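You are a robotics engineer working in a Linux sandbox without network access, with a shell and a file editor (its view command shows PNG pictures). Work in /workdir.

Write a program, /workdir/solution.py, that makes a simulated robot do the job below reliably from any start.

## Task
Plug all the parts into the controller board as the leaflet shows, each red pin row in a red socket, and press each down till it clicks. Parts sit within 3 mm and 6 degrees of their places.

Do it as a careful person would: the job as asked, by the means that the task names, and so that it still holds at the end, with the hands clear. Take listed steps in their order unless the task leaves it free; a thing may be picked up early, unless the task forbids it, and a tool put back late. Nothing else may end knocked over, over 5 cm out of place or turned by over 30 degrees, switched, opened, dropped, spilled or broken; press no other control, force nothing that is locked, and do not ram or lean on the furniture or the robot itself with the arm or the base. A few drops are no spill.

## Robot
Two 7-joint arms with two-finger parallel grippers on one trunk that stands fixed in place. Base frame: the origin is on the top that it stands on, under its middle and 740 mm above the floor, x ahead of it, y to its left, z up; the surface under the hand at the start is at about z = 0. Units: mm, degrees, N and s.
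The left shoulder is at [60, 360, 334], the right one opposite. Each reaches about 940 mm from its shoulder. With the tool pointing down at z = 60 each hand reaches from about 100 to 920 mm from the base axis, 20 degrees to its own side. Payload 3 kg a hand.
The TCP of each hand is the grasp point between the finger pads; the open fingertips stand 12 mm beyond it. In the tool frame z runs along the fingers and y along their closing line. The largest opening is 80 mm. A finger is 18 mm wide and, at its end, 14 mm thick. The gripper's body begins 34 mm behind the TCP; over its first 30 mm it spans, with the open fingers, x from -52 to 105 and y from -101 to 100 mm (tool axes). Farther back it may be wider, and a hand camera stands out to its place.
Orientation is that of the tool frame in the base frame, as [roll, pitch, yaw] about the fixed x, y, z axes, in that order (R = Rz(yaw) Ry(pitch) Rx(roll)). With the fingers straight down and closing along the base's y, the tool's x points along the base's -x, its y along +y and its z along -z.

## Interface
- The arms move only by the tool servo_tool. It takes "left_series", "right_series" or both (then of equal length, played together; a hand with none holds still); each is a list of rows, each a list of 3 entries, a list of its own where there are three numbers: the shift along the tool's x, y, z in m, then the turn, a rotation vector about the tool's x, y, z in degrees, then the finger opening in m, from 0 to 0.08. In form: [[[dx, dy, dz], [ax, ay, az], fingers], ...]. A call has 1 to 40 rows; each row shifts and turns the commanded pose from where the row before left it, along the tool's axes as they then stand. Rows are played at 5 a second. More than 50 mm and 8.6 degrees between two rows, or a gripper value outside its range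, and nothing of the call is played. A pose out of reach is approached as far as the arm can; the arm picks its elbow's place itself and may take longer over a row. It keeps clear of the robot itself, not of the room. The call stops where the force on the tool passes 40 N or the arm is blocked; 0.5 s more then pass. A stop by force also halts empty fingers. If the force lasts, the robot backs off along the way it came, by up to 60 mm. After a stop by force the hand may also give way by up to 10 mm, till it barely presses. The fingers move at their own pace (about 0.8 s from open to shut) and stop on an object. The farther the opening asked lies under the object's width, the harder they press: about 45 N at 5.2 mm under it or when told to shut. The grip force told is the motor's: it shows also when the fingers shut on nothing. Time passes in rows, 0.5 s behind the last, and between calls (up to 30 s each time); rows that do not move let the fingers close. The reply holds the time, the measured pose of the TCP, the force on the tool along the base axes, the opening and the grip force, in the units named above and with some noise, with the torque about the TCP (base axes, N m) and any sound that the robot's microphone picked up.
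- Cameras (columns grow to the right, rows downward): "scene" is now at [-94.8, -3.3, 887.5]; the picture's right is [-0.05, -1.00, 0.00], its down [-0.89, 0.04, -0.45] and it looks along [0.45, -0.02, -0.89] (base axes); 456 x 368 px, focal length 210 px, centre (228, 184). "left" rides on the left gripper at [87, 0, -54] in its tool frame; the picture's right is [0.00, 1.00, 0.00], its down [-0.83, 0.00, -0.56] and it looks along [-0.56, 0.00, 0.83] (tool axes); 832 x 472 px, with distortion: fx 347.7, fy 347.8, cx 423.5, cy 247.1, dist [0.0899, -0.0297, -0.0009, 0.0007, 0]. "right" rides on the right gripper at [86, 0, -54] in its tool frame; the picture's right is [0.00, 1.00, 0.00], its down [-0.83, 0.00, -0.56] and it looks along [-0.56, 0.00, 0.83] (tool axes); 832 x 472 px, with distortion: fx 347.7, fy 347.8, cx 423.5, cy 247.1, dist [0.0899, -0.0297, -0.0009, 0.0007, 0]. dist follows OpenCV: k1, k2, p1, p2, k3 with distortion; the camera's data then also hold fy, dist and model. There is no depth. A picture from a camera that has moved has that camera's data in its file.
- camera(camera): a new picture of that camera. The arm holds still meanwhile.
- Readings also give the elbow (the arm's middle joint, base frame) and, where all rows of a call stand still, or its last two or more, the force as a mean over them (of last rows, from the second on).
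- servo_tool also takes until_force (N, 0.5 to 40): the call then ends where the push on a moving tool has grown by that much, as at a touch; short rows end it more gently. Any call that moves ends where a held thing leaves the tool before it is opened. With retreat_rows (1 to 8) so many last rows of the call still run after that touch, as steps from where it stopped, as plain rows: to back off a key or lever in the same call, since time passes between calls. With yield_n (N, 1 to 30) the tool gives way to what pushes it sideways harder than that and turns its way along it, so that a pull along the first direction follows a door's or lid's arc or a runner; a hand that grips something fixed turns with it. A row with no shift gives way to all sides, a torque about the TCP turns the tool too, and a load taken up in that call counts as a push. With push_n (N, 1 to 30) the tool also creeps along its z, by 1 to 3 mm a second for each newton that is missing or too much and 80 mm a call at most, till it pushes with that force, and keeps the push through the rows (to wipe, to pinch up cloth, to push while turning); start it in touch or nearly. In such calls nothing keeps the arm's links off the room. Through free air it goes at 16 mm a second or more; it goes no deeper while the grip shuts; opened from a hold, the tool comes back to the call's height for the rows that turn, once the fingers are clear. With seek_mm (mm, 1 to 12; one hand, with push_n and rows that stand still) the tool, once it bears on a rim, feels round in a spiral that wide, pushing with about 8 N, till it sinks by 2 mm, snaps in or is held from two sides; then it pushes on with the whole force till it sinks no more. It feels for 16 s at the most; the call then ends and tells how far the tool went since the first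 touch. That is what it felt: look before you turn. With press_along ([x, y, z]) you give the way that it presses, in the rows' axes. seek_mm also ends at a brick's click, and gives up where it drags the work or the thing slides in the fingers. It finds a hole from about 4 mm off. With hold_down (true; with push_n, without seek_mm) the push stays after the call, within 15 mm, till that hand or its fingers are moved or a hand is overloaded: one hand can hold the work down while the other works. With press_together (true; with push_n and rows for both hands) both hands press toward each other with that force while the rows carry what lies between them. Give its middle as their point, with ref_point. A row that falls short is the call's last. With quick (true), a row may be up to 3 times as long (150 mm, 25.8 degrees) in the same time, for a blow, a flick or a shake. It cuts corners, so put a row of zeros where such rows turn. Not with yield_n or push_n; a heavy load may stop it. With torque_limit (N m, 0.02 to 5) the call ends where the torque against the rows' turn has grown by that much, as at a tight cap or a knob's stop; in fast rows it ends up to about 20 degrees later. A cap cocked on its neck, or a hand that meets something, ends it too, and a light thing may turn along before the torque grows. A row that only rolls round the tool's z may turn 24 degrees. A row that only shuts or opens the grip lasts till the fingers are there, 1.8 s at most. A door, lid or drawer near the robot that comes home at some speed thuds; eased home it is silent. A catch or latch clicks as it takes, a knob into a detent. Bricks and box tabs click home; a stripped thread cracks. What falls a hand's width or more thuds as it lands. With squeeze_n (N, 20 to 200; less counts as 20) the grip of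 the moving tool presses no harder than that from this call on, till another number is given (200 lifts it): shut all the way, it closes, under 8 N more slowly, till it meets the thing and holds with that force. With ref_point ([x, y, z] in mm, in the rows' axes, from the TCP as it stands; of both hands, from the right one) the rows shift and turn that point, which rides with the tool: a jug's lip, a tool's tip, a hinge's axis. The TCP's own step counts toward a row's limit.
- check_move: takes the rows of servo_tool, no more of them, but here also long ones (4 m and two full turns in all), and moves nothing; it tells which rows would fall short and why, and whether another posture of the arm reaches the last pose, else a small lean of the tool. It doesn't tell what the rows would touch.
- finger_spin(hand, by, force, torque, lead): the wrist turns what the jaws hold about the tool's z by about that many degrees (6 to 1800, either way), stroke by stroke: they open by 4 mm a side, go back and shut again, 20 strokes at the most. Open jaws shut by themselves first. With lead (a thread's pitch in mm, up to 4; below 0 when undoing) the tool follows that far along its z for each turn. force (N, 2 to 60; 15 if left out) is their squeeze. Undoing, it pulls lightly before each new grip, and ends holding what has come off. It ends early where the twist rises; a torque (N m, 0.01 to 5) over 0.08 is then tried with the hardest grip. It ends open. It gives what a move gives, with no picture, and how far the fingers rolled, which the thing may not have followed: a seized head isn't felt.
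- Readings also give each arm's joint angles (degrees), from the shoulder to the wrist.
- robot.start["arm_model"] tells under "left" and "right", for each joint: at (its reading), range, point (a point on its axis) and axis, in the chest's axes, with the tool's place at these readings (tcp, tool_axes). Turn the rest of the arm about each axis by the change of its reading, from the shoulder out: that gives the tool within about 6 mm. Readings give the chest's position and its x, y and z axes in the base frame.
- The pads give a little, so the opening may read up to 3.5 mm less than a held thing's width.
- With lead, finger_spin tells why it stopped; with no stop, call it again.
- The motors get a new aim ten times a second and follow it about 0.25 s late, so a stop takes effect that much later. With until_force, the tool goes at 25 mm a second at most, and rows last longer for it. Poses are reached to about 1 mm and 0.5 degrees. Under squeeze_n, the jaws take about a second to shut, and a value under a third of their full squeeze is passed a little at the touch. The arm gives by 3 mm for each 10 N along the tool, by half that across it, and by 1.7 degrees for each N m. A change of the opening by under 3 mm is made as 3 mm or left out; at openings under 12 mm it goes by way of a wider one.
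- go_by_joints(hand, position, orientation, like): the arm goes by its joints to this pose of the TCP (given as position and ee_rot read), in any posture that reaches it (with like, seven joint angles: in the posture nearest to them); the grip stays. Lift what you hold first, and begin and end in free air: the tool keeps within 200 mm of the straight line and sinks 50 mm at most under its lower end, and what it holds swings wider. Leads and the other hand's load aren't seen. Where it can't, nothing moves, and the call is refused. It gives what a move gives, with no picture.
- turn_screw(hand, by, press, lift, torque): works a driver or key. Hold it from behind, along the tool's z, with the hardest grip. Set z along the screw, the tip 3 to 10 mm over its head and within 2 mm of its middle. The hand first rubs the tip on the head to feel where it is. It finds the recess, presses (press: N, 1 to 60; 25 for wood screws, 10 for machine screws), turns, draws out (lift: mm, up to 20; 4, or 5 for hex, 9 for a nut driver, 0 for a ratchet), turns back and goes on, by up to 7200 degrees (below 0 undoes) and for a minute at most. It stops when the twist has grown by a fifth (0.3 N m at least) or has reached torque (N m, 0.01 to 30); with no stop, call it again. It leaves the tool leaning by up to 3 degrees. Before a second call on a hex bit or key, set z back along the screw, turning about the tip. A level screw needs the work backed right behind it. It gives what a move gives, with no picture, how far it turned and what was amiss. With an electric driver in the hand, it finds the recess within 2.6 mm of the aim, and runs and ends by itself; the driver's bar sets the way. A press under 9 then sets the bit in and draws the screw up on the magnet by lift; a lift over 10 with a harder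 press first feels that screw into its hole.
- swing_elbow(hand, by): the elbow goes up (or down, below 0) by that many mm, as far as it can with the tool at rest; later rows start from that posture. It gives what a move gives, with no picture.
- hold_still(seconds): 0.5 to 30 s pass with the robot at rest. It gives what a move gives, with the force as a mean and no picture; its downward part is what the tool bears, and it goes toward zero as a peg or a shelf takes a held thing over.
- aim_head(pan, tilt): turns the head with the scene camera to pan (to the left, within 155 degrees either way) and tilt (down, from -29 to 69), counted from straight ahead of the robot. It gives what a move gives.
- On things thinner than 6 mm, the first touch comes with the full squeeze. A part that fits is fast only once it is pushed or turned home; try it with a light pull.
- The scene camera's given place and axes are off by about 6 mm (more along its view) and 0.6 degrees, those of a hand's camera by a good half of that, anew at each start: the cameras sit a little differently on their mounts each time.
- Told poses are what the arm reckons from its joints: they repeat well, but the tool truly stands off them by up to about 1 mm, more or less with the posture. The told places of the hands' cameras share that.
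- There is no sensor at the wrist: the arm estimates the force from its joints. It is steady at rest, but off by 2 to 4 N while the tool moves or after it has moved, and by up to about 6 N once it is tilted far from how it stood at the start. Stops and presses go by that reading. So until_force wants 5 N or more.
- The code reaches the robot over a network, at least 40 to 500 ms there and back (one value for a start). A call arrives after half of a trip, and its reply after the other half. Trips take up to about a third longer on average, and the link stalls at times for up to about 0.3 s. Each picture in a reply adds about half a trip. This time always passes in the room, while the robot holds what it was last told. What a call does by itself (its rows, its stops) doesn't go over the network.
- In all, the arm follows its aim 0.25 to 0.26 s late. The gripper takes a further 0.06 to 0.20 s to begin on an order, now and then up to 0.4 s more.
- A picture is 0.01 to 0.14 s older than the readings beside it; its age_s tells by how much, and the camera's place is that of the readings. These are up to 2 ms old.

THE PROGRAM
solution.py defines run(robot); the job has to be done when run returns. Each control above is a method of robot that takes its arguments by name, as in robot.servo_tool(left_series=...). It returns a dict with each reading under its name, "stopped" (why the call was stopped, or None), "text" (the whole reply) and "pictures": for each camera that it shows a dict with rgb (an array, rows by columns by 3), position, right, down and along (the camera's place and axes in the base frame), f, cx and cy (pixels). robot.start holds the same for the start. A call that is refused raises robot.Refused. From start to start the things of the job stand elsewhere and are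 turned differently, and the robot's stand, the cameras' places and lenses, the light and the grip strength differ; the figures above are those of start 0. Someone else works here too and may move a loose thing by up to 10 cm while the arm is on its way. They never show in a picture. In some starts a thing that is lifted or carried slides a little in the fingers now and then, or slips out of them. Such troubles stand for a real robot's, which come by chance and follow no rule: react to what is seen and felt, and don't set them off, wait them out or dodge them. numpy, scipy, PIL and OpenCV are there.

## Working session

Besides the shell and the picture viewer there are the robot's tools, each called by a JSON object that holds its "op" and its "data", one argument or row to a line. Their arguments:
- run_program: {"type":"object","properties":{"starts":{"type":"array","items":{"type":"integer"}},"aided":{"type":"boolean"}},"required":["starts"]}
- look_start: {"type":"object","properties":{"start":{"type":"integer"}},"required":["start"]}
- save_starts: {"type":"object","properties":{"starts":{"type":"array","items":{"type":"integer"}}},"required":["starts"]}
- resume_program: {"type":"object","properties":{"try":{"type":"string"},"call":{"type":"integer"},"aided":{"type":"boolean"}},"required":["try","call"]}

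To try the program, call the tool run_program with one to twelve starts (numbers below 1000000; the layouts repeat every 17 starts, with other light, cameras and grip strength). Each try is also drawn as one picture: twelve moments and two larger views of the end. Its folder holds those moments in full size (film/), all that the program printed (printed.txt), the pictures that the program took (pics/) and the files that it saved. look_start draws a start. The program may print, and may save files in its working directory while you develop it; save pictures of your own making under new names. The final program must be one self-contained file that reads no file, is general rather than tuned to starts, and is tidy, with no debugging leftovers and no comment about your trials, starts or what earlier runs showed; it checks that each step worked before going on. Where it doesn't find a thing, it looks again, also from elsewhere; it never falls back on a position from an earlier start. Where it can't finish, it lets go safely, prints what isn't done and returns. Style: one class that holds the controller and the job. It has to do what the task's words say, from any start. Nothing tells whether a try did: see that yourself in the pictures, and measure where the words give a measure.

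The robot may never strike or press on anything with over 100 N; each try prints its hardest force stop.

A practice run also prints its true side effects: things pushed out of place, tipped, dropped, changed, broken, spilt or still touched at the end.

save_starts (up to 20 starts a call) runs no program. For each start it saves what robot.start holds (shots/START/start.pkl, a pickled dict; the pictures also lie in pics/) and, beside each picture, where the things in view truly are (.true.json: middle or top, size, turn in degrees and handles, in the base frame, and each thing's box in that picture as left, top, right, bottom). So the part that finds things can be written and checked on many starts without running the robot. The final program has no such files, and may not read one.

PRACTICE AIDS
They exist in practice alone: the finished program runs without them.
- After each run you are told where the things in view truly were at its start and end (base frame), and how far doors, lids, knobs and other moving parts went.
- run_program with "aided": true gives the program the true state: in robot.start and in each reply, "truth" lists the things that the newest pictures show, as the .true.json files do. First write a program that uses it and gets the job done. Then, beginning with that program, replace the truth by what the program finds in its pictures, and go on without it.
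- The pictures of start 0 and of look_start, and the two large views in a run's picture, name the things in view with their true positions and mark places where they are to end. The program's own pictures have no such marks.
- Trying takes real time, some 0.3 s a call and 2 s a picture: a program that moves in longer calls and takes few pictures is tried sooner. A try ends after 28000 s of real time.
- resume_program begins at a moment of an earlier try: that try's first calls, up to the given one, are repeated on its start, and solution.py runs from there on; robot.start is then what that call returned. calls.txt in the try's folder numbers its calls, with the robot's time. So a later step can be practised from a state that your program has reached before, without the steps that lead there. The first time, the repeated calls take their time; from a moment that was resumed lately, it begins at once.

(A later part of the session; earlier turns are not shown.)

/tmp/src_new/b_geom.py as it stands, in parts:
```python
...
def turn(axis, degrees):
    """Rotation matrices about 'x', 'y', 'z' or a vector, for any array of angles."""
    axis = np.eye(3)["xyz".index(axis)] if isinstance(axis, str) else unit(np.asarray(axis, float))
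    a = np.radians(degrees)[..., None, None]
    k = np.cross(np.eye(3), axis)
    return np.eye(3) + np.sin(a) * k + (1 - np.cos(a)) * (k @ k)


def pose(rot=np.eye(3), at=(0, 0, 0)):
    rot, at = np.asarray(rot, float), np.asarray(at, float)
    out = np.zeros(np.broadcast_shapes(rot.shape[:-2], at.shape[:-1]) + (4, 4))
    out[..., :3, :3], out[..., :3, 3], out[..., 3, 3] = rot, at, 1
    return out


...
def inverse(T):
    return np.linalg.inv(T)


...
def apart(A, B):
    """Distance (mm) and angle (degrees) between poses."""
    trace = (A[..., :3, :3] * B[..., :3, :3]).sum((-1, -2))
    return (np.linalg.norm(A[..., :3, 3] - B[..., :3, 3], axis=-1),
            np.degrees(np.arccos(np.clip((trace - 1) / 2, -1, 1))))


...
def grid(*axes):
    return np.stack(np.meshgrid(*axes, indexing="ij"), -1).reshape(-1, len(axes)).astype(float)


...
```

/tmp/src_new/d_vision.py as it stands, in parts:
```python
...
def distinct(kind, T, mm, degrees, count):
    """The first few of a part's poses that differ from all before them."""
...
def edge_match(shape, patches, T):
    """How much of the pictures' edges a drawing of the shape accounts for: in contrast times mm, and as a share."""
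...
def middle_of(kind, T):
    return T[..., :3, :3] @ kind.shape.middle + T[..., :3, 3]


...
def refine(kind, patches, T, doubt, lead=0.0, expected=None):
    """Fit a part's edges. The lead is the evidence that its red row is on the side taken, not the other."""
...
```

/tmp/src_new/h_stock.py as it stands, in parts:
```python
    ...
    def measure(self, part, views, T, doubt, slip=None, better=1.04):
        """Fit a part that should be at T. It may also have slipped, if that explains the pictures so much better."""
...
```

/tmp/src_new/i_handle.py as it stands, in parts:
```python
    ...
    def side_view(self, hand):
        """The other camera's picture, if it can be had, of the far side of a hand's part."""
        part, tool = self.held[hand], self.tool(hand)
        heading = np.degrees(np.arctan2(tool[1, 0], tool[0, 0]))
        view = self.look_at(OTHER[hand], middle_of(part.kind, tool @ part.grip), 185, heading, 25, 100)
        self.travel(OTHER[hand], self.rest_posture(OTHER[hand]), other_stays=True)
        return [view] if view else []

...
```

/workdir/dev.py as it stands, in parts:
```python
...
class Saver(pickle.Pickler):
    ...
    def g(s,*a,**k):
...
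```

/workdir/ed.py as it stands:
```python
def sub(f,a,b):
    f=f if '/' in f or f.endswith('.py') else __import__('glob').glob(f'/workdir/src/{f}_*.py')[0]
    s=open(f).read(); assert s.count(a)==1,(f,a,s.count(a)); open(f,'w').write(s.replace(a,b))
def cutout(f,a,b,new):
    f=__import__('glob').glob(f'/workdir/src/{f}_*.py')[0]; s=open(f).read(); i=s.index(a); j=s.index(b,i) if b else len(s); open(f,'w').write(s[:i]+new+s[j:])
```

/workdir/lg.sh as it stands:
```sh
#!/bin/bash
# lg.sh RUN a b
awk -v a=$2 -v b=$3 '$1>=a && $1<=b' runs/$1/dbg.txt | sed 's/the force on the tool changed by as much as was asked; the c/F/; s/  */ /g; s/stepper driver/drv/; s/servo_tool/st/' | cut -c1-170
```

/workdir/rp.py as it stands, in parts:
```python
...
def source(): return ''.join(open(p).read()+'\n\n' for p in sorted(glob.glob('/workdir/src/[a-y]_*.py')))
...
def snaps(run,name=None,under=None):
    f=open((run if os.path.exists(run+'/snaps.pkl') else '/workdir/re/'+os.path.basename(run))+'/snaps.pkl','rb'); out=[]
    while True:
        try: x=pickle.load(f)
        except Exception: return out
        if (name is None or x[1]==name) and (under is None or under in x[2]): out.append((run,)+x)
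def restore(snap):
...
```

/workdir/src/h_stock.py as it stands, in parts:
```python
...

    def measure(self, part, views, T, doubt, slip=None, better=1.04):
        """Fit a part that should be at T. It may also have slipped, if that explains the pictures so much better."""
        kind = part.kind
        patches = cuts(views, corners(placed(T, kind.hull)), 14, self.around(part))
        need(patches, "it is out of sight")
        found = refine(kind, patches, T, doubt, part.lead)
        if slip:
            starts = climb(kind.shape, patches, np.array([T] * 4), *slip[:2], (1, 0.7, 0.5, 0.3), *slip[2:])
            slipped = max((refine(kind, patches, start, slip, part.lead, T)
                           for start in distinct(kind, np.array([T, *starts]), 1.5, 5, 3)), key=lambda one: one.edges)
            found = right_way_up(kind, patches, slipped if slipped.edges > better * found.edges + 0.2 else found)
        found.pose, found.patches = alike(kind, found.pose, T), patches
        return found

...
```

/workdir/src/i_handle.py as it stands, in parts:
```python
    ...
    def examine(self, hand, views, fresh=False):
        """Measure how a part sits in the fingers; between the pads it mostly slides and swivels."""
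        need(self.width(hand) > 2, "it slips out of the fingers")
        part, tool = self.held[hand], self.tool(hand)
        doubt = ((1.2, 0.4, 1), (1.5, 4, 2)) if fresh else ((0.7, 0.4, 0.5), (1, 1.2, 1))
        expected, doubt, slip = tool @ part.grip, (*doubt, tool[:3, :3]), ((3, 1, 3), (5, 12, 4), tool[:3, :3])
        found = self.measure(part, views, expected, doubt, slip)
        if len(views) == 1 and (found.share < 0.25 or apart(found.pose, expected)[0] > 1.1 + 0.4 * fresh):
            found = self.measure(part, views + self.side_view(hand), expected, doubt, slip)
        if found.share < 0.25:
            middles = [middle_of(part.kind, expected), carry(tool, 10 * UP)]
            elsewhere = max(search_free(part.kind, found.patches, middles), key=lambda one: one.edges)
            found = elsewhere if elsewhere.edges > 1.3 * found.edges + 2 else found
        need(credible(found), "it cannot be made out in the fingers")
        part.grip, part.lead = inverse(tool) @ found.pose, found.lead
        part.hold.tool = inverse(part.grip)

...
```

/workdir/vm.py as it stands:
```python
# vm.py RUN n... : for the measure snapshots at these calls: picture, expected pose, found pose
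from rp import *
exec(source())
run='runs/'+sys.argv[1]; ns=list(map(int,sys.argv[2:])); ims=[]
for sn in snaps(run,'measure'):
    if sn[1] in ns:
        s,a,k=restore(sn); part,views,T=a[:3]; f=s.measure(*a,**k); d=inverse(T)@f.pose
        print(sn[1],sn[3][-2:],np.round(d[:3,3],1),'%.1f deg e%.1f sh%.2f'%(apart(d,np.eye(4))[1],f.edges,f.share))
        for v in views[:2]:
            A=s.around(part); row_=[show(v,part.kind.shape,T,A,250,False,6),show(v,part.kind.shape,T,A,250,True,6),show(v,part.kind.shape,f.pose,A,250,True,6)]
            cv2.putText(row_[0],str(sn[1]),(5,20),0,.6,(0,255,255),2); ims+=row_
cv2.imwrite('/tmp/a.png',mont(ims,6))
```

View /tmp/a.png

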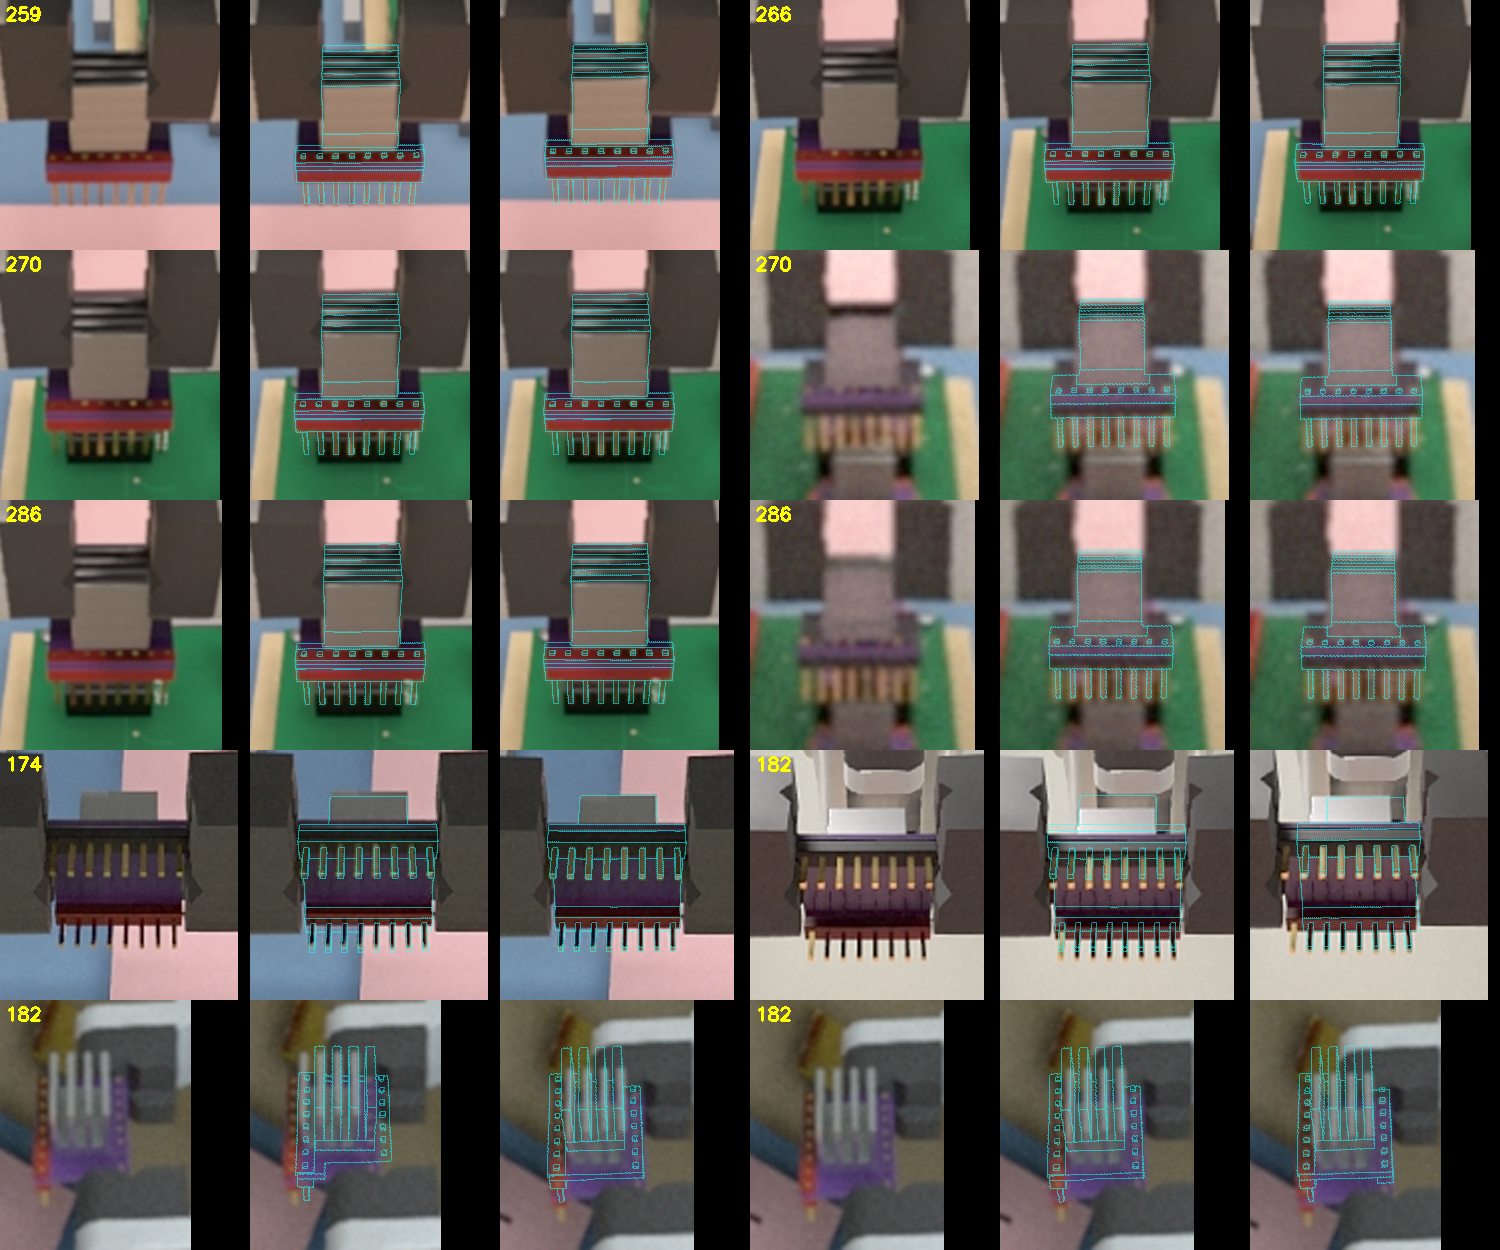

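```bash
cd /workdir; export OMP_NUM_THREADS=1 OPENBLAS_NUM_THREADS=1; cat > t64.py <<'EOF'
# grid search for slides in the fingers
from rp import *
import time
exec(source())
n=0; tt=[]
for run in sorted(sum([glob.glob('runs/'+a) for a in sys.argv[1:]],[])):
    for x in snaps(run,'measure'):
        if x[3][-1]!='examine': continue
        s,a,k=restore(x); part,views,T,doubt,slip=a[:5]; kind=part.kind; ax=slip[2]
        f=s.measure(*a,**k); n+=1; d=ax.T@(middle_of(kind,f.pose)-middle_of(kind,T))
        if np.linalg.norm(d)<0.9 and f.share>0.45: continue
        t=time.process_time(); g=grid(np.arange(-4.5,4.6,1.5),np.arange(-3,3.1,1.5),(0,))
        frame=pose(ax,middle_of(kind,T)); Ts=frame@pose(turn('y',g[:,2]),g[:,[0,2,1]]*[1,0,1])@inverse(frame)@T
        e=np.array([edge_match(kind.shape,f.patches,P)[0] for P in Ts]); st=distinct(kind,Ts[np.argsort(-e)],2,5,3)
        h=max((refine(kind,f.patches,P,((3,.3,3),(3,12,3),ax),part.lead,T) for P in st),key=lambda o:o.edges); tt.append(time.process_time()-t)
        d2=ax.T@(middle_of(kind,h.pose)-middle_of(kind,T))
        if np.linalg.norm(d-d2)>1.2 or abs(h.edges/f.edges-1)>.12: print(run[-2:],x[1],x[3][-2][:7],kind.name[:7],len(views),np.round(d,1),'%.0f e%.1f sh%.2f |'%(apart(f.pose,T)[1],f.edges,f.share),np.round(d2,1),'%.0f e%.1f sh%.2f'%(apart(h.pose,T)[1],h.edges,h.share),flush=True)
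print(n,len(tt),np.mean(tt))
EOF
(python3 t64.py '020_start6[1-4]' '018_start5[3-5]' > /tmp/o1.txt 2>&1 &  python3 t64.py '020_start6[5-7]' '018_start5[6-9]' > /tmp/o2.txt 2>&1; wait); cat /tmp/o1.txt /tmp/o2.txt | cut -c1-130
```

```text
Still running in the background as job /tmp/bash_jobs.1000/6e2a4360aff7 (pid 12177).
```

```bash
cat /tmp/bash_jobs.1000/6e2a4360aff7/stdout
```

```text
53 121 fit stepper 1 [-0.1  0.   0.5] 3 e30.3 sh0.42 | [-1.4  0.1  1.9] 6 e31.6 sh0.46
53 219 hand_ov stepper 2 [-0.4 -0.2  2.5] 6 e15.9 sh0.42 | [-0.4 -0.1  2.5] 2 e19.0 sh0.51
53 340 hand_ov stepper 2 [-1.2  0.1  0.6] 1 e25.5 sh0.48 | [-1.7  0.2  0.8] 1 e16.6 sh0.31
53 475 hand_ov card re 2 [-0.4 -0.3 -0.3] 1 e23.6 sh0.37 | [ 1.5 -0.3 -1.5] 2 e26.9 sh0.44
53 578 fit display 1 [-1.1  0.1  1.5] 4 e86.2 sh0.47 | [-0.4  0.   2.2] 2 e62.0 sh0.39
53 805 fit blue fu 1 [-0.3  0.3 -0.1] 1 e19.7 sh0.44 | [-0.2 -0.  -0.3] 2 e23.1 sh0.53
53 832 hand_ov blue fu 2 [-2.  -1.   0.8] 3 e8.8 sh0.45 | [-2.9  0.   1.8] 2 e10.3 sh0.51
53 949 hand_ov short t 2 [ 0.8 -0.3 -0.3] 2 e15.5 sh0.47 | [ 2.  -0.1 -1.3] 4 e16.0 sh0.49
53 1068 plug_in long te 1 [ 0.1  0.  -0.1] 1 e14.1 sh0.40 | [ 0.5  0.1 -0.3] 0 e16.4 sh0.44
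54 189 plug_in stepper 1 [ 0.1  0.  -0. ] 0 e16.9 sh0.39 | [ 0.9  0.  -1. ] 2 e16.1 sh0.36
54 282 plug_in stepper 1 [ 0.3 -0.1  1.7] 2 e18.6 sh0.56 | [ 1.5 -0.1  0.1] 5 e18.5 sh0.51
54 494 plug_in card re 1 [ 0.5 -0.3  0.3] 1 e19.1 sh0.39 | [ 1.  -0.2  0.9] 4 e26.6 sh0.56
54 703 fit display 1 [-1.2  0.1  1.7] 4 e61.9 sh0.46 | [-0.3  0.   2.4] 2 e44.5 sh0.38
54 708 fit display 2 [-0.3  0.1  1. ] 4 e53.4 sh0.48 | [0.1 0.1 1.7] 3 e30.3 sh0.30
54 882 hand_ov relay 2 [-6.4  0.  -1.1] 173 e11.2 sh0.26 | [ 0.1 -0.2 -0.1] 8 e4.6 sh0.12
54 892 hand_ov relay 2 [-0.2 -0.1 -7. ] 177 e19.9 sh0.39 | [-0.2 -0.3  0.6] 3 e9.7 sh0.22
54 895 plug_in relay 1 [ 0.   0.3 -7.4] 180 e68.9 sh0.55 | [ 0.6  0.  -0.5] 3 e36.4 sh0.39
54 914 push_in relay 1 [ 0.8  0.2 -8.3] 176 e28.5 sh0.41 | [ 1.4 -0.1 -0.9] 4 e11.0 sh0.23
54 919 push_in relay 2 [ 1.2  0.2 -8.5] 176 e21.3 sh0.41 | [ 1.5 -0.1 -0.7] 1 e9.0 sh0.24
54 931 plug_in relay 2 [-1.1  0.3 -7.4] 179 e43.4 sh0.50 | [ 0.2 -0.  -0.6] 3 e26.9 sh0.41
54 949 push_in relay 1 [-1.   0.3 -6.9] 179 e43.8 sh0.52 | [ 0.5 -0.  -0.1] 1 e20.0 sh0.37
55 546 fit card re 1 [-0.3 -0.   0.4] 2 e24.5 sh0.43 | [-1.7  0.1  1.6] 2 e22.8 sh0.40
55 554 hand_ov card re 2 [ 1.3 -0.1 -0.5] 1 e27.7 sh0.41 | [ 0.1 -0.   1.1] 2 e29.3 sh0.45
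55 561 hand_ov card re 2 [ 0.2 -0.1  0.2] 2 e29.2 sh0.44 | [-1.  -0.1  1.4] 1 e29.9 sh0.45
55 599 push_in card re 1 [-0.2  0.1 -0.4] 1 e8.2 sh0.34 | [ 0.9  0.1 -1.3] 1 e8.4 sh0.33
55 688 fit process 1 [-0.6 -0.1  0.9] 1 e32.7 sh0.45 | [-0.8 -0.1  1.3] 2 e37.9 sh0.53
61 80 hand_ov stepper 2 [-1.2 -0.6 -0.8] 7 e27.9 sh0.50 | [-0.6 -0.5 -2.1] 4 e30.0 sh0.53
61 607 fit red fus 1 [ 0.1 -0.1 -0.1] 2 e9.2 sh0.30 | [-0.1 -0.  -0.5] 2 e12.3 sh0.41
61 634 hand_ov red fus 2 [-0.1 -0.1 -0.1] 0 e8.7 sh0.43 | [ 0.6 -0.  -0.6] 1 e9.8 sh0.54
61 921 fit knob 1 [-0.8 -0.   0.2] 2 e8.3 sh0.23 | [-1.8  0.   1. ] 1 e8.7 sh0.25
61 922 fit knob 1 [-0.8 -0.   0.2] 2 e8.3 sh0.23 | [-1.8  0.   1. ] 1 e8.7 sh0.25
61 943 push_in knob 1 [-0.6  0.4 -0.4] 1 e3.0 sh0.15 | [-1.2  0.3 -0. ] 5 e3.7 sh0.18
61 944 push_in knob 1 [-0.6  0.4 -0.4] 1 e3.0 sh0.15 | [-1.2  0.3 -0. ] 5 e3.7 sh0.18
62 513 fit relay 1 [-0.7  0.1  0.2] 1 e24.4 sh0.38 | [-0.7  0.1  0.5] 1 e31.5 sh0.48
62 622 hand_ov blue fu 2 [-2.2 -0.8 -3.2] 2 e9.6 sh0.39 | [-3.2 -0.1 -3.2] 4 e12.3 sh0.51
62 632 hand_ov blue fu 2 [1.  1.5 1. ] 5 e9.0 sh0.48 | [0.7 0.4 2.5] 7 e11.3 sh0.49
63 158 plug_in stepper 1 [0.2 0.5 0.9] 10 e28.2 sh0.54 | [-1.2  0.1  2.6] 10 e27.7 sh0.59
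63 869 plug_in knob 1 [-0.5  0.1  0. ] 1 e12.8 sh0.26 | [-1.6  0.   0.8] 3 e11.4 sh0.24
64 780 fit knob 1 [-0.6  0.2 -0.2] 6 e5.7 sh0.18 | [-1.   0.1  0.1] 7 e6.6 sh0.20
64 787 plug_in knob 1 [-0.5 -0.   0.1] 1 e10.9 sh0.28 | [-1.9 -0.   1.1] 2 e9.9 sh0.27
396 166 1.4480318158674697
56 363 fit stepper 1 [-1.3 -0.1  2.9] 1 e16.3 sh0.53 | [-0.2  0.   1.9] 1 e17.4 sh0.55
56 369 fit stepper 2 [-1.4 -0.   2.9] 1 e15.2 sh0.47 | [-0.1 -0.   1.8] 1 e18.1 sh0.58
56 377 hand_ov stepper 2 [-0.4  0.2  0.2] 1 e17.5 sh0.33 | [ 1.1 -0.3 -0.5] 3 e25.9 sh0.52
56 774 fit relay 1 [-0.9  0.  -6.2] 179 e35.3 sh0.43 | [-2.6  0.1  1.8] 2 e27.3 sh0.40
56 784 fit relay 2 [ 0.6  0.1 -7. ] 179 e39.7 sh0.54 | [-0.   0.1  0.3] 1 e29.3 sh0.42
56 787 plug_in relay 1 [-0.4 -0.3 -5.4] 178 e25.8 sh0.42 | [-1.1 -0.1  2.2] 2 e17.4 sh0.32
56 791 plug_in relay 2 [ 0.3 -0.  -5.9] 178 e24.7 sh0.38 | [-1.4 -0.3  2.4] 2 e19.7 sh0.31
56 808 push_in relay 1 [-0.8  0.1 -0.5] 0 e4.7 sh0.11 | [-1.2  0.1 -0.5] 2 e6.4 sh0.16
56 812 push_in relay 2 [-0.3  0.  -8.4] 178 e19.4 sh0.42 | [-0.6  0.1 -1. ] 2 e15.1 sh0.37
57 178 hand_ov stepper 2 [ 0.1  0.2 -0. ] 4 e41.9 sh0.44 | [ 0.7  0.1 -0.3] 3 e47.9 sh0.49
57 195 plug_in stepper 2 [-1.5 -0.3  1.3] 9 e25.6 sh0.53 | [ 0.  -0.1  0.8] 6 e24.1 sh0.48
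57 214 push_in stepper 1 [ 0.1  0.  -0. ] 1 e6.7 sh0.23 | [ 1.5  0.2 -2.8] 4 e15.4 sh0.40
57 218 push_in stepper 2 [ 0.1 -0.  -0.1] 1 e3.8 sh0.24 | [ 1.5  0.2 -2.9] 3 e8.3 sh0.40
57 379 hand_ov stepper 2 [ 1.1 -0.1  1.1] 1 e12.7 sh0.34 | [-0.8 -0.1  2.7] 1 e16.4 sh0.45
57 389 hand_ov stepper 2 [ 0.3 -0.2 -0.6] 1 e16.9 sh0.36 | [-0.9 -0.2 -2.3] 1 e20.9 sh0.44
57 557 fit card re 1 [ 0.4 -0.1  0.4] 5 e14.6 sh0.33 | [-1.3 -0.2  0.3] 1 e18.6 sh0.45
57 1245 plug_in long te 1 [0.6 0.  0.8] 2 e10.2 sh0.30 | [0.2 0.  1.7] 0 e13.0 sh0.38
57 1246 plug_in long te 1 [0.6 0.  0.8] 2 e10.2 sh0.30 | [0.2 0.  1.7] 0 e13.0 sh0.38
58 921 plug_in card re 1 [-0.2 -0.1  0.2] 1 e15.1 sh0.23 | [-0.6 -0.1  0.2] 3 e12.0 sh0.20
58 922 plug_in card re 1 [-0.2 -0.1  0.2] 1 e15.1 sh0.23 | [-0.6 -0.1  0.2] 3 e12.0 sh0.20
59 631 push_in card re 1 [-0.4  0.2 -3.1] 12 e34.5 sh0.59 | [ 0.9  0.  -4.1] 13 e37.1 sh0.62
59 905 fit relay 1 [-2.2 -0.   0.9] 4 e33.5 sh0.51 | [-1.8 -0.   0.6] 0 e40.1 sh0.62
59 906 fit relay 1 [-2.2 -0.   0.9] 4 e33.5 sh0.51 | [-1.8 -0.   0.6] 0 e40.1 sh0.62
65 184 fit stepper 2 [-1.4  2.1 -0.2] 3 e22.7 sh0.43 | [-0.1 -0.  -0.7] 1 e29.3 sh0.51
65 192 hand_ov stepper 2 [ 0.2 -1.7 -0.1] 5 e32.1 sh0.52 | [-0.2  0.   0.1] 0 e30.5 sh0.52
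65 369 push_in card re 1 [ 0.9  0.9 -1.2] 5 e1.4 sh0.04 | [ 1.1  0.3 -4.2] 3 e3.3 sh0.07
65 375 push_in card re 2 [ 0.   0.7 -4.6] 5 e2.5 sh0.08 | [-0.2  0.4 -3.4] 3 e3.6 sh0.13
65 790 fit red fus 1 [-0.3  0.  -0.1] 2 e10.4 sh0.32 | [-0.3  0.  -0.3] 3 e12.6 sh0.37
65 860 hand_ov short t 2 [ 0.8  0.  -0.5] 1 e14.8 sh0.43 | [ 1.9 -0.  -1.2] 1 e15.6 sh0.44
65 1079 fit knob 1 [-2.2  0.3  2.2] 1 e4.7 sh0.14 | [-1.4  0.1  1.5] 1 e6.1 sh0.17
65 1079 fit knob 1 [-2.2  0.3  2.2] 1 e4.7 sh0.14 | [-1.4  0.1  1.5] 1 e6.1 sh0.17
65 1086 hand_ov knob 2 [-0.2 -0.1 -0.3] 1 e17.9 sh0.28 | [ 1.4 -0.1 -1.8] 6 e18.5 sh0.30
65 1113 hand_ov knob 2 [0.2 2.2 0.9] 2 e8.3 sh0.17 | [ 0.9 -0.1  0.3] 4 e6.8 sh0.14
65 1143 fit knob 1 [-0.6  0.2  1. ] 1 e11.6 sh0.29 | [-1.9  0.1  2.2] 4 e10.3 sh0.28
65 1153 hand_ov knob 2 [ 0.2 -0.6  1.9] 177 e16.1 sh0.31 | [ 0.3 -0.2  1.3] 4 e11.1 sh0.22
65 1164 hand_ov knob 2 [-0.6  0.7  0.9] 6 e14.2 sh0.28 | [-0.1  0.2 -0.1] 1 e13.0 sh0.25
65 1178 plug_in knob 1 [-2.8  0.   1.5] 1 e13.2 sh0.38 | [-3.9 -0.   2.5] 4 e14.7 sh0.43
65 1179 plug_in knob 1 [-2.8  0.   1.5] 1 e13.2 sh0.38 | [-3.9 -0.   2.5] 4 e14.7 sh0.43
65 1201 push_in knob 1 [3.9 0.4 7.8] 5 e0.1 sh0.09 | [2.2 0.  3.6] 3 e-0.1 sh-0.04
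65 1202 push_in knob 1 [3.9 0.4 7.8] 5 e0.1 sh0.09 | [2.2 0.  3.6] 3 e-0.1 sh-0.04
66 280 plug_in stepper 2 [ 0.2  0.1 -0. ] 1 e16.5 sh0.39 | [-2.   0.2  2.9] 11 e16.7 sh0.41
66 340 push_in card re 1 [ 1.8  0.2 -2.9] 3 e5.5 sh0.13 | [-1.4  0.  -2.4] 4 e8.0 sh0.19
66 341 push_in card re 1 [ 1.8  0.2 -2.9] 3 e5.5 sh0.13 | [-1.4  0.  -2.4] 4 e8.0 sh0.19
66 842 fit knob 1 [-0.6  0.  -0.3] 5 e7.2 sh0.17 | [-1.3 -0.  -0. ] 5 e8.2 sh0.20
66 846 fit knob 2 [-0.6 -0.1 -0.3] 4 e8.4 sh0.24 | [-1.1 -0.1 -0.1] 5 e9.7 sh0.27
66 849 plug_in knob 1 [-0.5 -0.1  0.1] 1 e14.6 sh0.28 | [-2.2 -0.1  1.2] 2 e14.0 sh0.29
67 182 hand_ov stepper 2 [-1.1 -2.4  2.4] 3 e30.6 sh0.46 | [-0.4  0.1  1.9] 2 e38.9 sh0.56
67 216 fit stepper 1 [-0.9  1.1  0.1] 6 e40.1 sh0.64 | [-1.2  0.4  0.6] 7 e34.3 sh0.56
67 487 hand_ov display 2 [ 1.3  1.1 -0.2] 4 e44.9 sh0.21 | [-2.   0.5  1.8] 1 e43.2 sh0.20
67 953 plug_in knob 1 [-0.5  0.1 -0. ] 1 e16.3 sh0.27 | [-1.7  0.   0.8] 3 e15.5 sh0.27
394 155 1.367948679800003
```

```bash
cd /workdir; export OMP_NUM_THREADS=1; cat > /tmp/e.py <<'EOF'
import sys; sys.path.insert(0,'/workdir')
from ed import *
sub('h','''    def measure(self, part, views, T, doubt, slip=None, better=1.04):''','''    def measure(self, part, views, T, doubt, slip=None, better=1.04, guesses=()):''')
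sub('h','''            slipped = max((refine(kind, patches, start, slip, part.lead, T)
                           for start in distinct(kind, np.array([T, *starts]), 1.5, 5, 3)), key=lambda one: one.edges)
''','''            guesses = np.array(sorted(guesses, key=lambda guess: -edge_match(kind.shape, patches, guess)[0]))
            starts = [*distinct(kind, np.array([T, *starts]), 1.5, 5, 3), *distinct(kind, guesses, 2, 5, 2)]
            slipped = max((refine(kind, patches, start, slip, part.lead, T) for start in starts),
                          key=lambda one: one.edges)
''')
sub('i','''        found = self.measure(part, views, expected, doubt, slip)
        if len(views) == 1 and (found.share < 0.25 or apart(found.pose, expected)[0] > 1.1 + 0.4 * fresh):
            found = self.measure(part, views + self.side_view(hand), expected, doubt, slip)
''','''        slides = tool @ pose(np.eye(3), grid(np.arange(-4.5, 5, 1.5), [0], np.arange(-3, 4, 1.5))) @ part.grip
        measure = lambda views: self.measure(part, views, expected, doubt, slip, guesses=slides if views[1:] else ())
        found = measure(views)
        if len(views) == 1 and (found.share < 0.25 or apart(found.pose, expected)[0] > 1.1 + 0.4 * fresh):
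            found = measure(views + self.side_view(hand))
''')
EOF
python3 /tmp/e.py; ./lg.sh 020_start65 1060 1240 | grep -v " ! st F" | cut -c1-130
```

```text
1064 1865.6 inspect knob <[245.5, -351.8, 19.4] z[0.01, 0.0, 1.0] y-89> lead0 True (3)
1064 1865.6 choose_grip knob left [x19/32 a11 tip[0, 2, 12] sk0 c0.7] (12)
1070 1888.8 measure 1 d [-0.1, -0.5, -0.2] 0.5 deg e10.0 sh0.39 m1.4 sp0.0 seen1.00 lead0
1073 1894.0 reach None dz 0.0
1074 1895.3 grasp left w 18.8 29.6 F [-0.6, 2.0, -0.3] short [0.2, -0.3, 0.2]
1079 1900.8 measure 1 d [-2.5, -0.5, -1.6] 1.5 deg e4.7 sh0.14 m0.0 sp0.4 seen1.02 lead0
1079 1900.8 look_at right [245.9, -352.4, 86.3] 185 0.80 25 100 -> None (0.1)
1079 1900.8 side_view left -> [] (0.1)
1079 1900.8 measure 1 d [-2.5, -0.5, -1.6] 1.5 deg e4.7 sh0.14 m0.0 sp0.4 seen1.02 lead0
1079 1900.8 choose_meeting left [x19/31 a160 tip[0, 6, 5] sk0 c0.7] (8)
1086 1921.8 measure 2 d [0.0, 0.2, 0.3] 1.0 deg e17.9 sh0.28 m-0.4 sp0.5 seen1.05 lead0
1086 1921.8 measure 1 d [-0.1, 0.2, -0.1] 0.0 deg e31.8 sh0.36 m0.4 sp0.3 seen1.01 lead0
1089 1927.9 reach dz 0.0
1090 1929.0 grasp right w 18.8 29.9 F [0.1, -3.9, 1.9] short [-0.1, -0.0, 0.6]
1096 1934.8 measure 2 d [-2.0, 3.3, -2.7] 2.0 deg e18.5 sh0.27 m1.0 sp0.3 seen1.00 lead0
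1096 1934.8 hand_over left [knob 10 -42] -> right (10.9)
1096 1934.8 choose_meeting right [y19/32 a1 tip[0, 0, 11] sk0 c0.6] (3)
1103 1945.5 measure 2 d [1.2, -1.2, 1.3] 2.0 deg e9.2 sh0.14 m1.3 sp0.4 seen1.01 lead0
1103 1945.5 measure 1 d [0.3, -0.2, 0.0] 0.0 deg e10.8 sh0.30 m0.2 sp0.5 seen0.95 lead0
1106 1952.7 reach dz 0.0
1107 1953.9 grasp left w 18.2 29.8 F [0.5, 1.2, -0.5] short [-0.1, 0.6, -0.1]
1113 1959.5 measure 2 d [1.8, -1.4, 0.6] 1.7 deg e8.3 sh0.17 m0.1 sp0.4 seen0.94 lead0
1113 1959.5 hand_over right [knob 10 -42] -> left (7.0)
1115 1966.8 ! go_by_joints the held thing left the tool; the commanded pose is now the heard: thud
1115 1966.8 travel SETBACK it slips out of the fingers
1115 1966.8 plug_in SETBACK it slips out of the fingers
1115 1966.8 fit SETBACK it slips out of the fingers
1123 1978.8 take_stock [view view] -> None (3.5)
1123 1978.8 forget knob [363.6, 39.6, 118.5] -> None (3.7)
1123 1978.8 FIT 13 knob
1130 1992.3 inspect knob <[395.8, -17.3, 20.9] z[0.22, -0.97, 0.01] y16> lead0 True (2)
1130 1992.3 choose_grip knob right [z16/27 a90 tip[7, -8, 8] sk0 c1.0] (10)
1134 2008.7 measure 1 d [-0.9, 0.9, -0.1] 1.2 deg e-2.0 sh-0.06 m3.0 sp0.0 seen0.99 lead0
1137 2013.9 reach None dz 0.0
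1138 2015.0 grasp right w 15.1 29.6 F [0.7, -2.3, 2.2] short [-0.4, -0.1, 0.5]
1143 2020.6 measure 1 d [0.8, 0.4, -0.8] 1.4 deg e11.6 sh0.29 m0.6 sp0.2 seen1.11 lead0
1143 2020.6 choose_meeting right [y19/30 a8 tip[-3, 0, 4] sk0 c0.5] (2)
1153 2040.2 measure 2 d [-3.2, 4.5, 15.8] 177.4 deg e16.1 sh0.31 m0.2 sp0.3 seen1.03 lead0
1153 2040.2 hand_over right [knob 10 -42] -> right (4.6)
1153 2040.2 choose_meeting right [y19/31 a0 tip[12, 0, -1] sk0 c0.6] (2)
1164 2059.3 measure 2 d [0.8, 1.3, -1.4] 6.1 deg e14.2 sh0.28 m1.1 sp0.2 seen0.99 lead0
1164 2059.3 measure 1 d [-0.0, -0.1, 0.1] 0.0 deg e11.9 sh0.33 m-0.2 sp0.2 seen0.99 lead0
1167 2065.1 reach dz 0.0
1168 2066.2 grasp left w 16.2 29.8 F [0.3, 1.5, 0.1] short [-0.2, 0.2, -0.3]
1174 2072.1 measure 2 d [0.0, 0.4, -0.5] 1.5 deg e22.7 sh0.39 m-0.0 sp0.3 seen1.04 lead0
1174 2072.1 hand_over right [knob 10 -42] -> left (4.9)
1178 2080.2 measure 1 d [0.1, 2.8, -1.4] 1.0 deg e13.2 sh0.38 m-1.2 sp0.3 seen1.02 lead0
1178 2080.2 look_at right [289.7, -171.2, 84.8] 185 -90.40 25 100 -> None (0.3)
1179 2082.2 side_view left -> [] (0.3)
1179 2082.2 measure 1 d [0.1, 2.8, -1.4] 1.0 deg e13.2 sh0.38 m-1.2 sp0.3 seen1.02 lead0
1179 2082.2 board [1.6, 0.7, -0.4] sh0.52
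1182 2086.7 board [-0.0, -0.1, 0.2] sh0.56
1189 2096.7 press 15 from [0.2, 0.0, 1.8] to [0.6, -0.3, 0.3] F [-1.0, -0.9, 0.1]
1199 2107.0 press 35 from [0.6, -0.3, 0.3] to [2.0, -0.1, -4.8] F [-1.7, -3.9, 2.1]
1201 2107.8 measure 1 d [-0.1, -4.5, -7.8] 5.4 deg e0.1 sh0.09 m-2.9 sp0.4 seen0.07 lead0
1201 2107.8 look_at right [291.2, -172.5, 35.2] 185 -90.90 25 100 -> None (0.4)
1202 2109.8 side_view left -> [] (0.4)
1202 2109.8 measure 1 d [-0.1, -4.5, -7.8] 5.4 deg e0.1 sh0.09 m-2.9 sp0.4 seen0.07 lead0
1202 2109.8 examine SETBACK it cannot be made out in the fingers
1202 2109.8 push_in True from [-2.0, -1.2, 43.7] to [1.6, 0.1, -4.7] F [-1.8, -3.4, 2.5]
1206 2116.1 measure 1 d [0.0, 0.3, 1.6] 0.2 deg e32.0 sh0.59 m0.2 sp0.1 seen1.06 lead0
1206 2116.1 stands knob [view] -> 1.61 (0.4)
1213 2126.2 ! st None heard: snap
1214 2127.0 press 35 click from [0.6, 0.3, 18.1] to [0.9, 0.3, 16.9] F [-2.1, -0.2, 1.6]
1216 2129.3 press_home knob -> None (0.1)
1223 2138.2 measure 2 d [-0.1, 0.8, -0.3] 0.6 deg e36.0 sh0.56 m1.3 sp0.0 seen0.99 lead0
1223 2138.2 stands knob [view view] -> 0.19 (0.9)
1235 2151.2 measure 3 d [0.8, 1.6, -1.0] 1.3 deg e31.9 sh0.63 m1.1 sp0.1 seen0.69 lead234
1235 2151.2 stands drv [view view view] -> 0.45 (1.1)
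1235 2151.2 measure 3 d [0.3, 1.2, -1.4] 1.5 deg e23.7 sh0.57 m0.0 sp0.1 seen0.60 lead196
1235 2151.2 stands drv [view view view] -> 0.49 (1.1)
1235 2151.2 measure 3 d [0.2, 1.1, -1.4] 0.7 deg e21.6 sh0.51 m-0.1 sp0.2 seen0.77 lead233
1235 2151.2 stands drv [view view view] -> 0.25 (1.1)
1235 2151.2 measure 3 d [0.8, 1.3, -1.6] 1.0 deg e42.6 sh0.55 m0.1 sp0.1 seen1.05 lead312
1235 2151.2 stands drv [view view view] -> 0.33 (1.2)
1235 2151.2 measure 3 d [-0.1, 1.5, -0.3] 2.1 deg e62.4 sh0.62 m1.4 sp0.0 seen0.95 lead421
1235 2151.2 stands card reader [view view view] -> 0.71 (1.3)
1235 2151.2 measure 3 d [0.6, 2.3, -0.0] 1.1 deg e116.8 sh0.38 m1.4 sp0.2 seen1.21 lead219
1235 2151.2 stands display [view view view] -> inf (4.9)
```

```bash
cd /workdir; export OMP_NUM_THREADS=1; python3 vm.py 020_start65 1070 1079 1096 1113 1134 1143 1178; ./lg.sh 020_start65 1235 1260 | grep -v " ! st F" | cut -c1-110 | tail -n 28
```

```text
1070 ['fit', 'pick_up'] [ 0.5 -0.1 -0.2] 0.5 deg e10.0 sh0.39
1079 ['fit', 'examine'] [ 0.4 -2.5 -1.7] 1.0 deg e4.7 sh0.14
1079 ['fit', 'examine'] [ 0.4 -2.5 -1.7] 1.0 deg e4.7 sh0.14
1096 ['hand_over', 'examine'] [-0.3  4.2  2.1] 2.0 deg e18.5 sh0.27
1113 ['hand_over', 'examine'] [ 0.5 -2.2 -0.9] 1.7 deg e8.3 sh0.17
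1134 ['fit', 'pick_up'] [-0.2  0.7 -1.1] 1.2 deg e-2.0 sh-0.06
1143 ['fit', 'examine'] [-0.7 -0.9 -0.2] 0.6 deg e11.6 sh0.29
1178 ['plug_in', 'examine'] [-2.8  0.1 -1.4] 1.0 deg e13.2 sh0.38
1235 2151.2 stands card reader [view view view] -> 0.71 (1.3)
1235 2151.2 measure 3 d [0.6, 2.3, -0.0] 1.1 deg e116.8 sh0.38 m1.4 sp0.2 seen1.21 lead219
1235 2151.2 stands display [view view view] -> inf (4.9)
1241 2169.3 measure 2 d [0.3, 1.8, -0.2] 1.1 deg e158.6 sh0.54 m1.4 sp0.0 seen1.05 lead198
1241 2169.3 stands display [view view] -> 0.36 (1.7)
1241 2169.3 measure 3 d [0.6, 1.7, 0.0] 0.9 deg e71.8 sh0.51 m1.0 sp0.1 seen1.11 lead1554
1241 2169.3 stands processor [view view view] -> 0.30 (1.8)
1241 2169.3 measure 3 d [0.4, 0.6, -1.2] 1.4 deg e21.8 sh0.46 m0.7 sp0.1 seen0.77 lead0
1241 2169.3 stands relay [view view view] -> 0.47 (1.7)
1241 2169.3 measure 3 d [0.0, 1.0, 0.3] 0.7 deg e15.5 sh0.48 m0.5 sp0.0 seen0.94 lead0
1241 2169.3 stands red fuse [view view view] -> 0.35 (0.8)
1241 2169.3 measure 3 d [-0.1, 1.0, -0.7] 0.8 deg e19.5 sh0.58 m0.0 sp0.1 seen1.04 lead0
1241 2169.3 stands short terminal plug [view view view] -> 0.25 (1.0)
1241 2169.3 measure 3 d [-0.5, 1.8, 0.2] 1.2 deg e42.1 sh0.55 m0.4 sp0.2 seen1.01 lead0
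1241 2169.3 stands long terminal plug [view view view] -> 0.40 (1.4)
1241 2169.3 measure 3 d [-0.0, 1.5, -0.3] 0.5 deg e16.1 sh0.57 m0.4 sp0.0 seen0.64 lead0
1241 2169.3 stands blue fuse [view view view] -> 0.18 (0.7)
1241 2169.3 measure 3 d [-0.0, 1.7, -0.0] 5.4 deg e24.1 sh0.59 m0.6 sp0.1 seen1.05 lead0
1241 2169.3 stands short terminal plug [view view view] -> 1.79 (1.0)
1247 2185.0 measure 2 d [0.6, 0.6, -0.8] 4.4 deg e20.7 sh0.59 m0.4 sp0.2 seen1.01 lead0
1247 2185.0 stands short terminal plug [view view] -> 1.47 (0.8)
1247 2185.0 measure 3 d [0.3, 2.3, -0.5] 2.1 deg e45.7 sh0.59 m0.5 sp0.0 seen1.15 lead0
1247 2185.0 stands knob [view view view] -> inf (1.4)
1253 2193.5 measure 2 d [0.3, 1.1, -1.1] 0.4 deg e39.7 sh0.60 m0.8 sp0.0 seen0.98 lead0
1253 2193.5 stands knob [view view] -> 0.14 (0.9)
1253 2193.5 review -> None (27.8)
1253 2193.5 assemble -> None (623.6)
1259 2203.5 finish None -> None (0.0)
```

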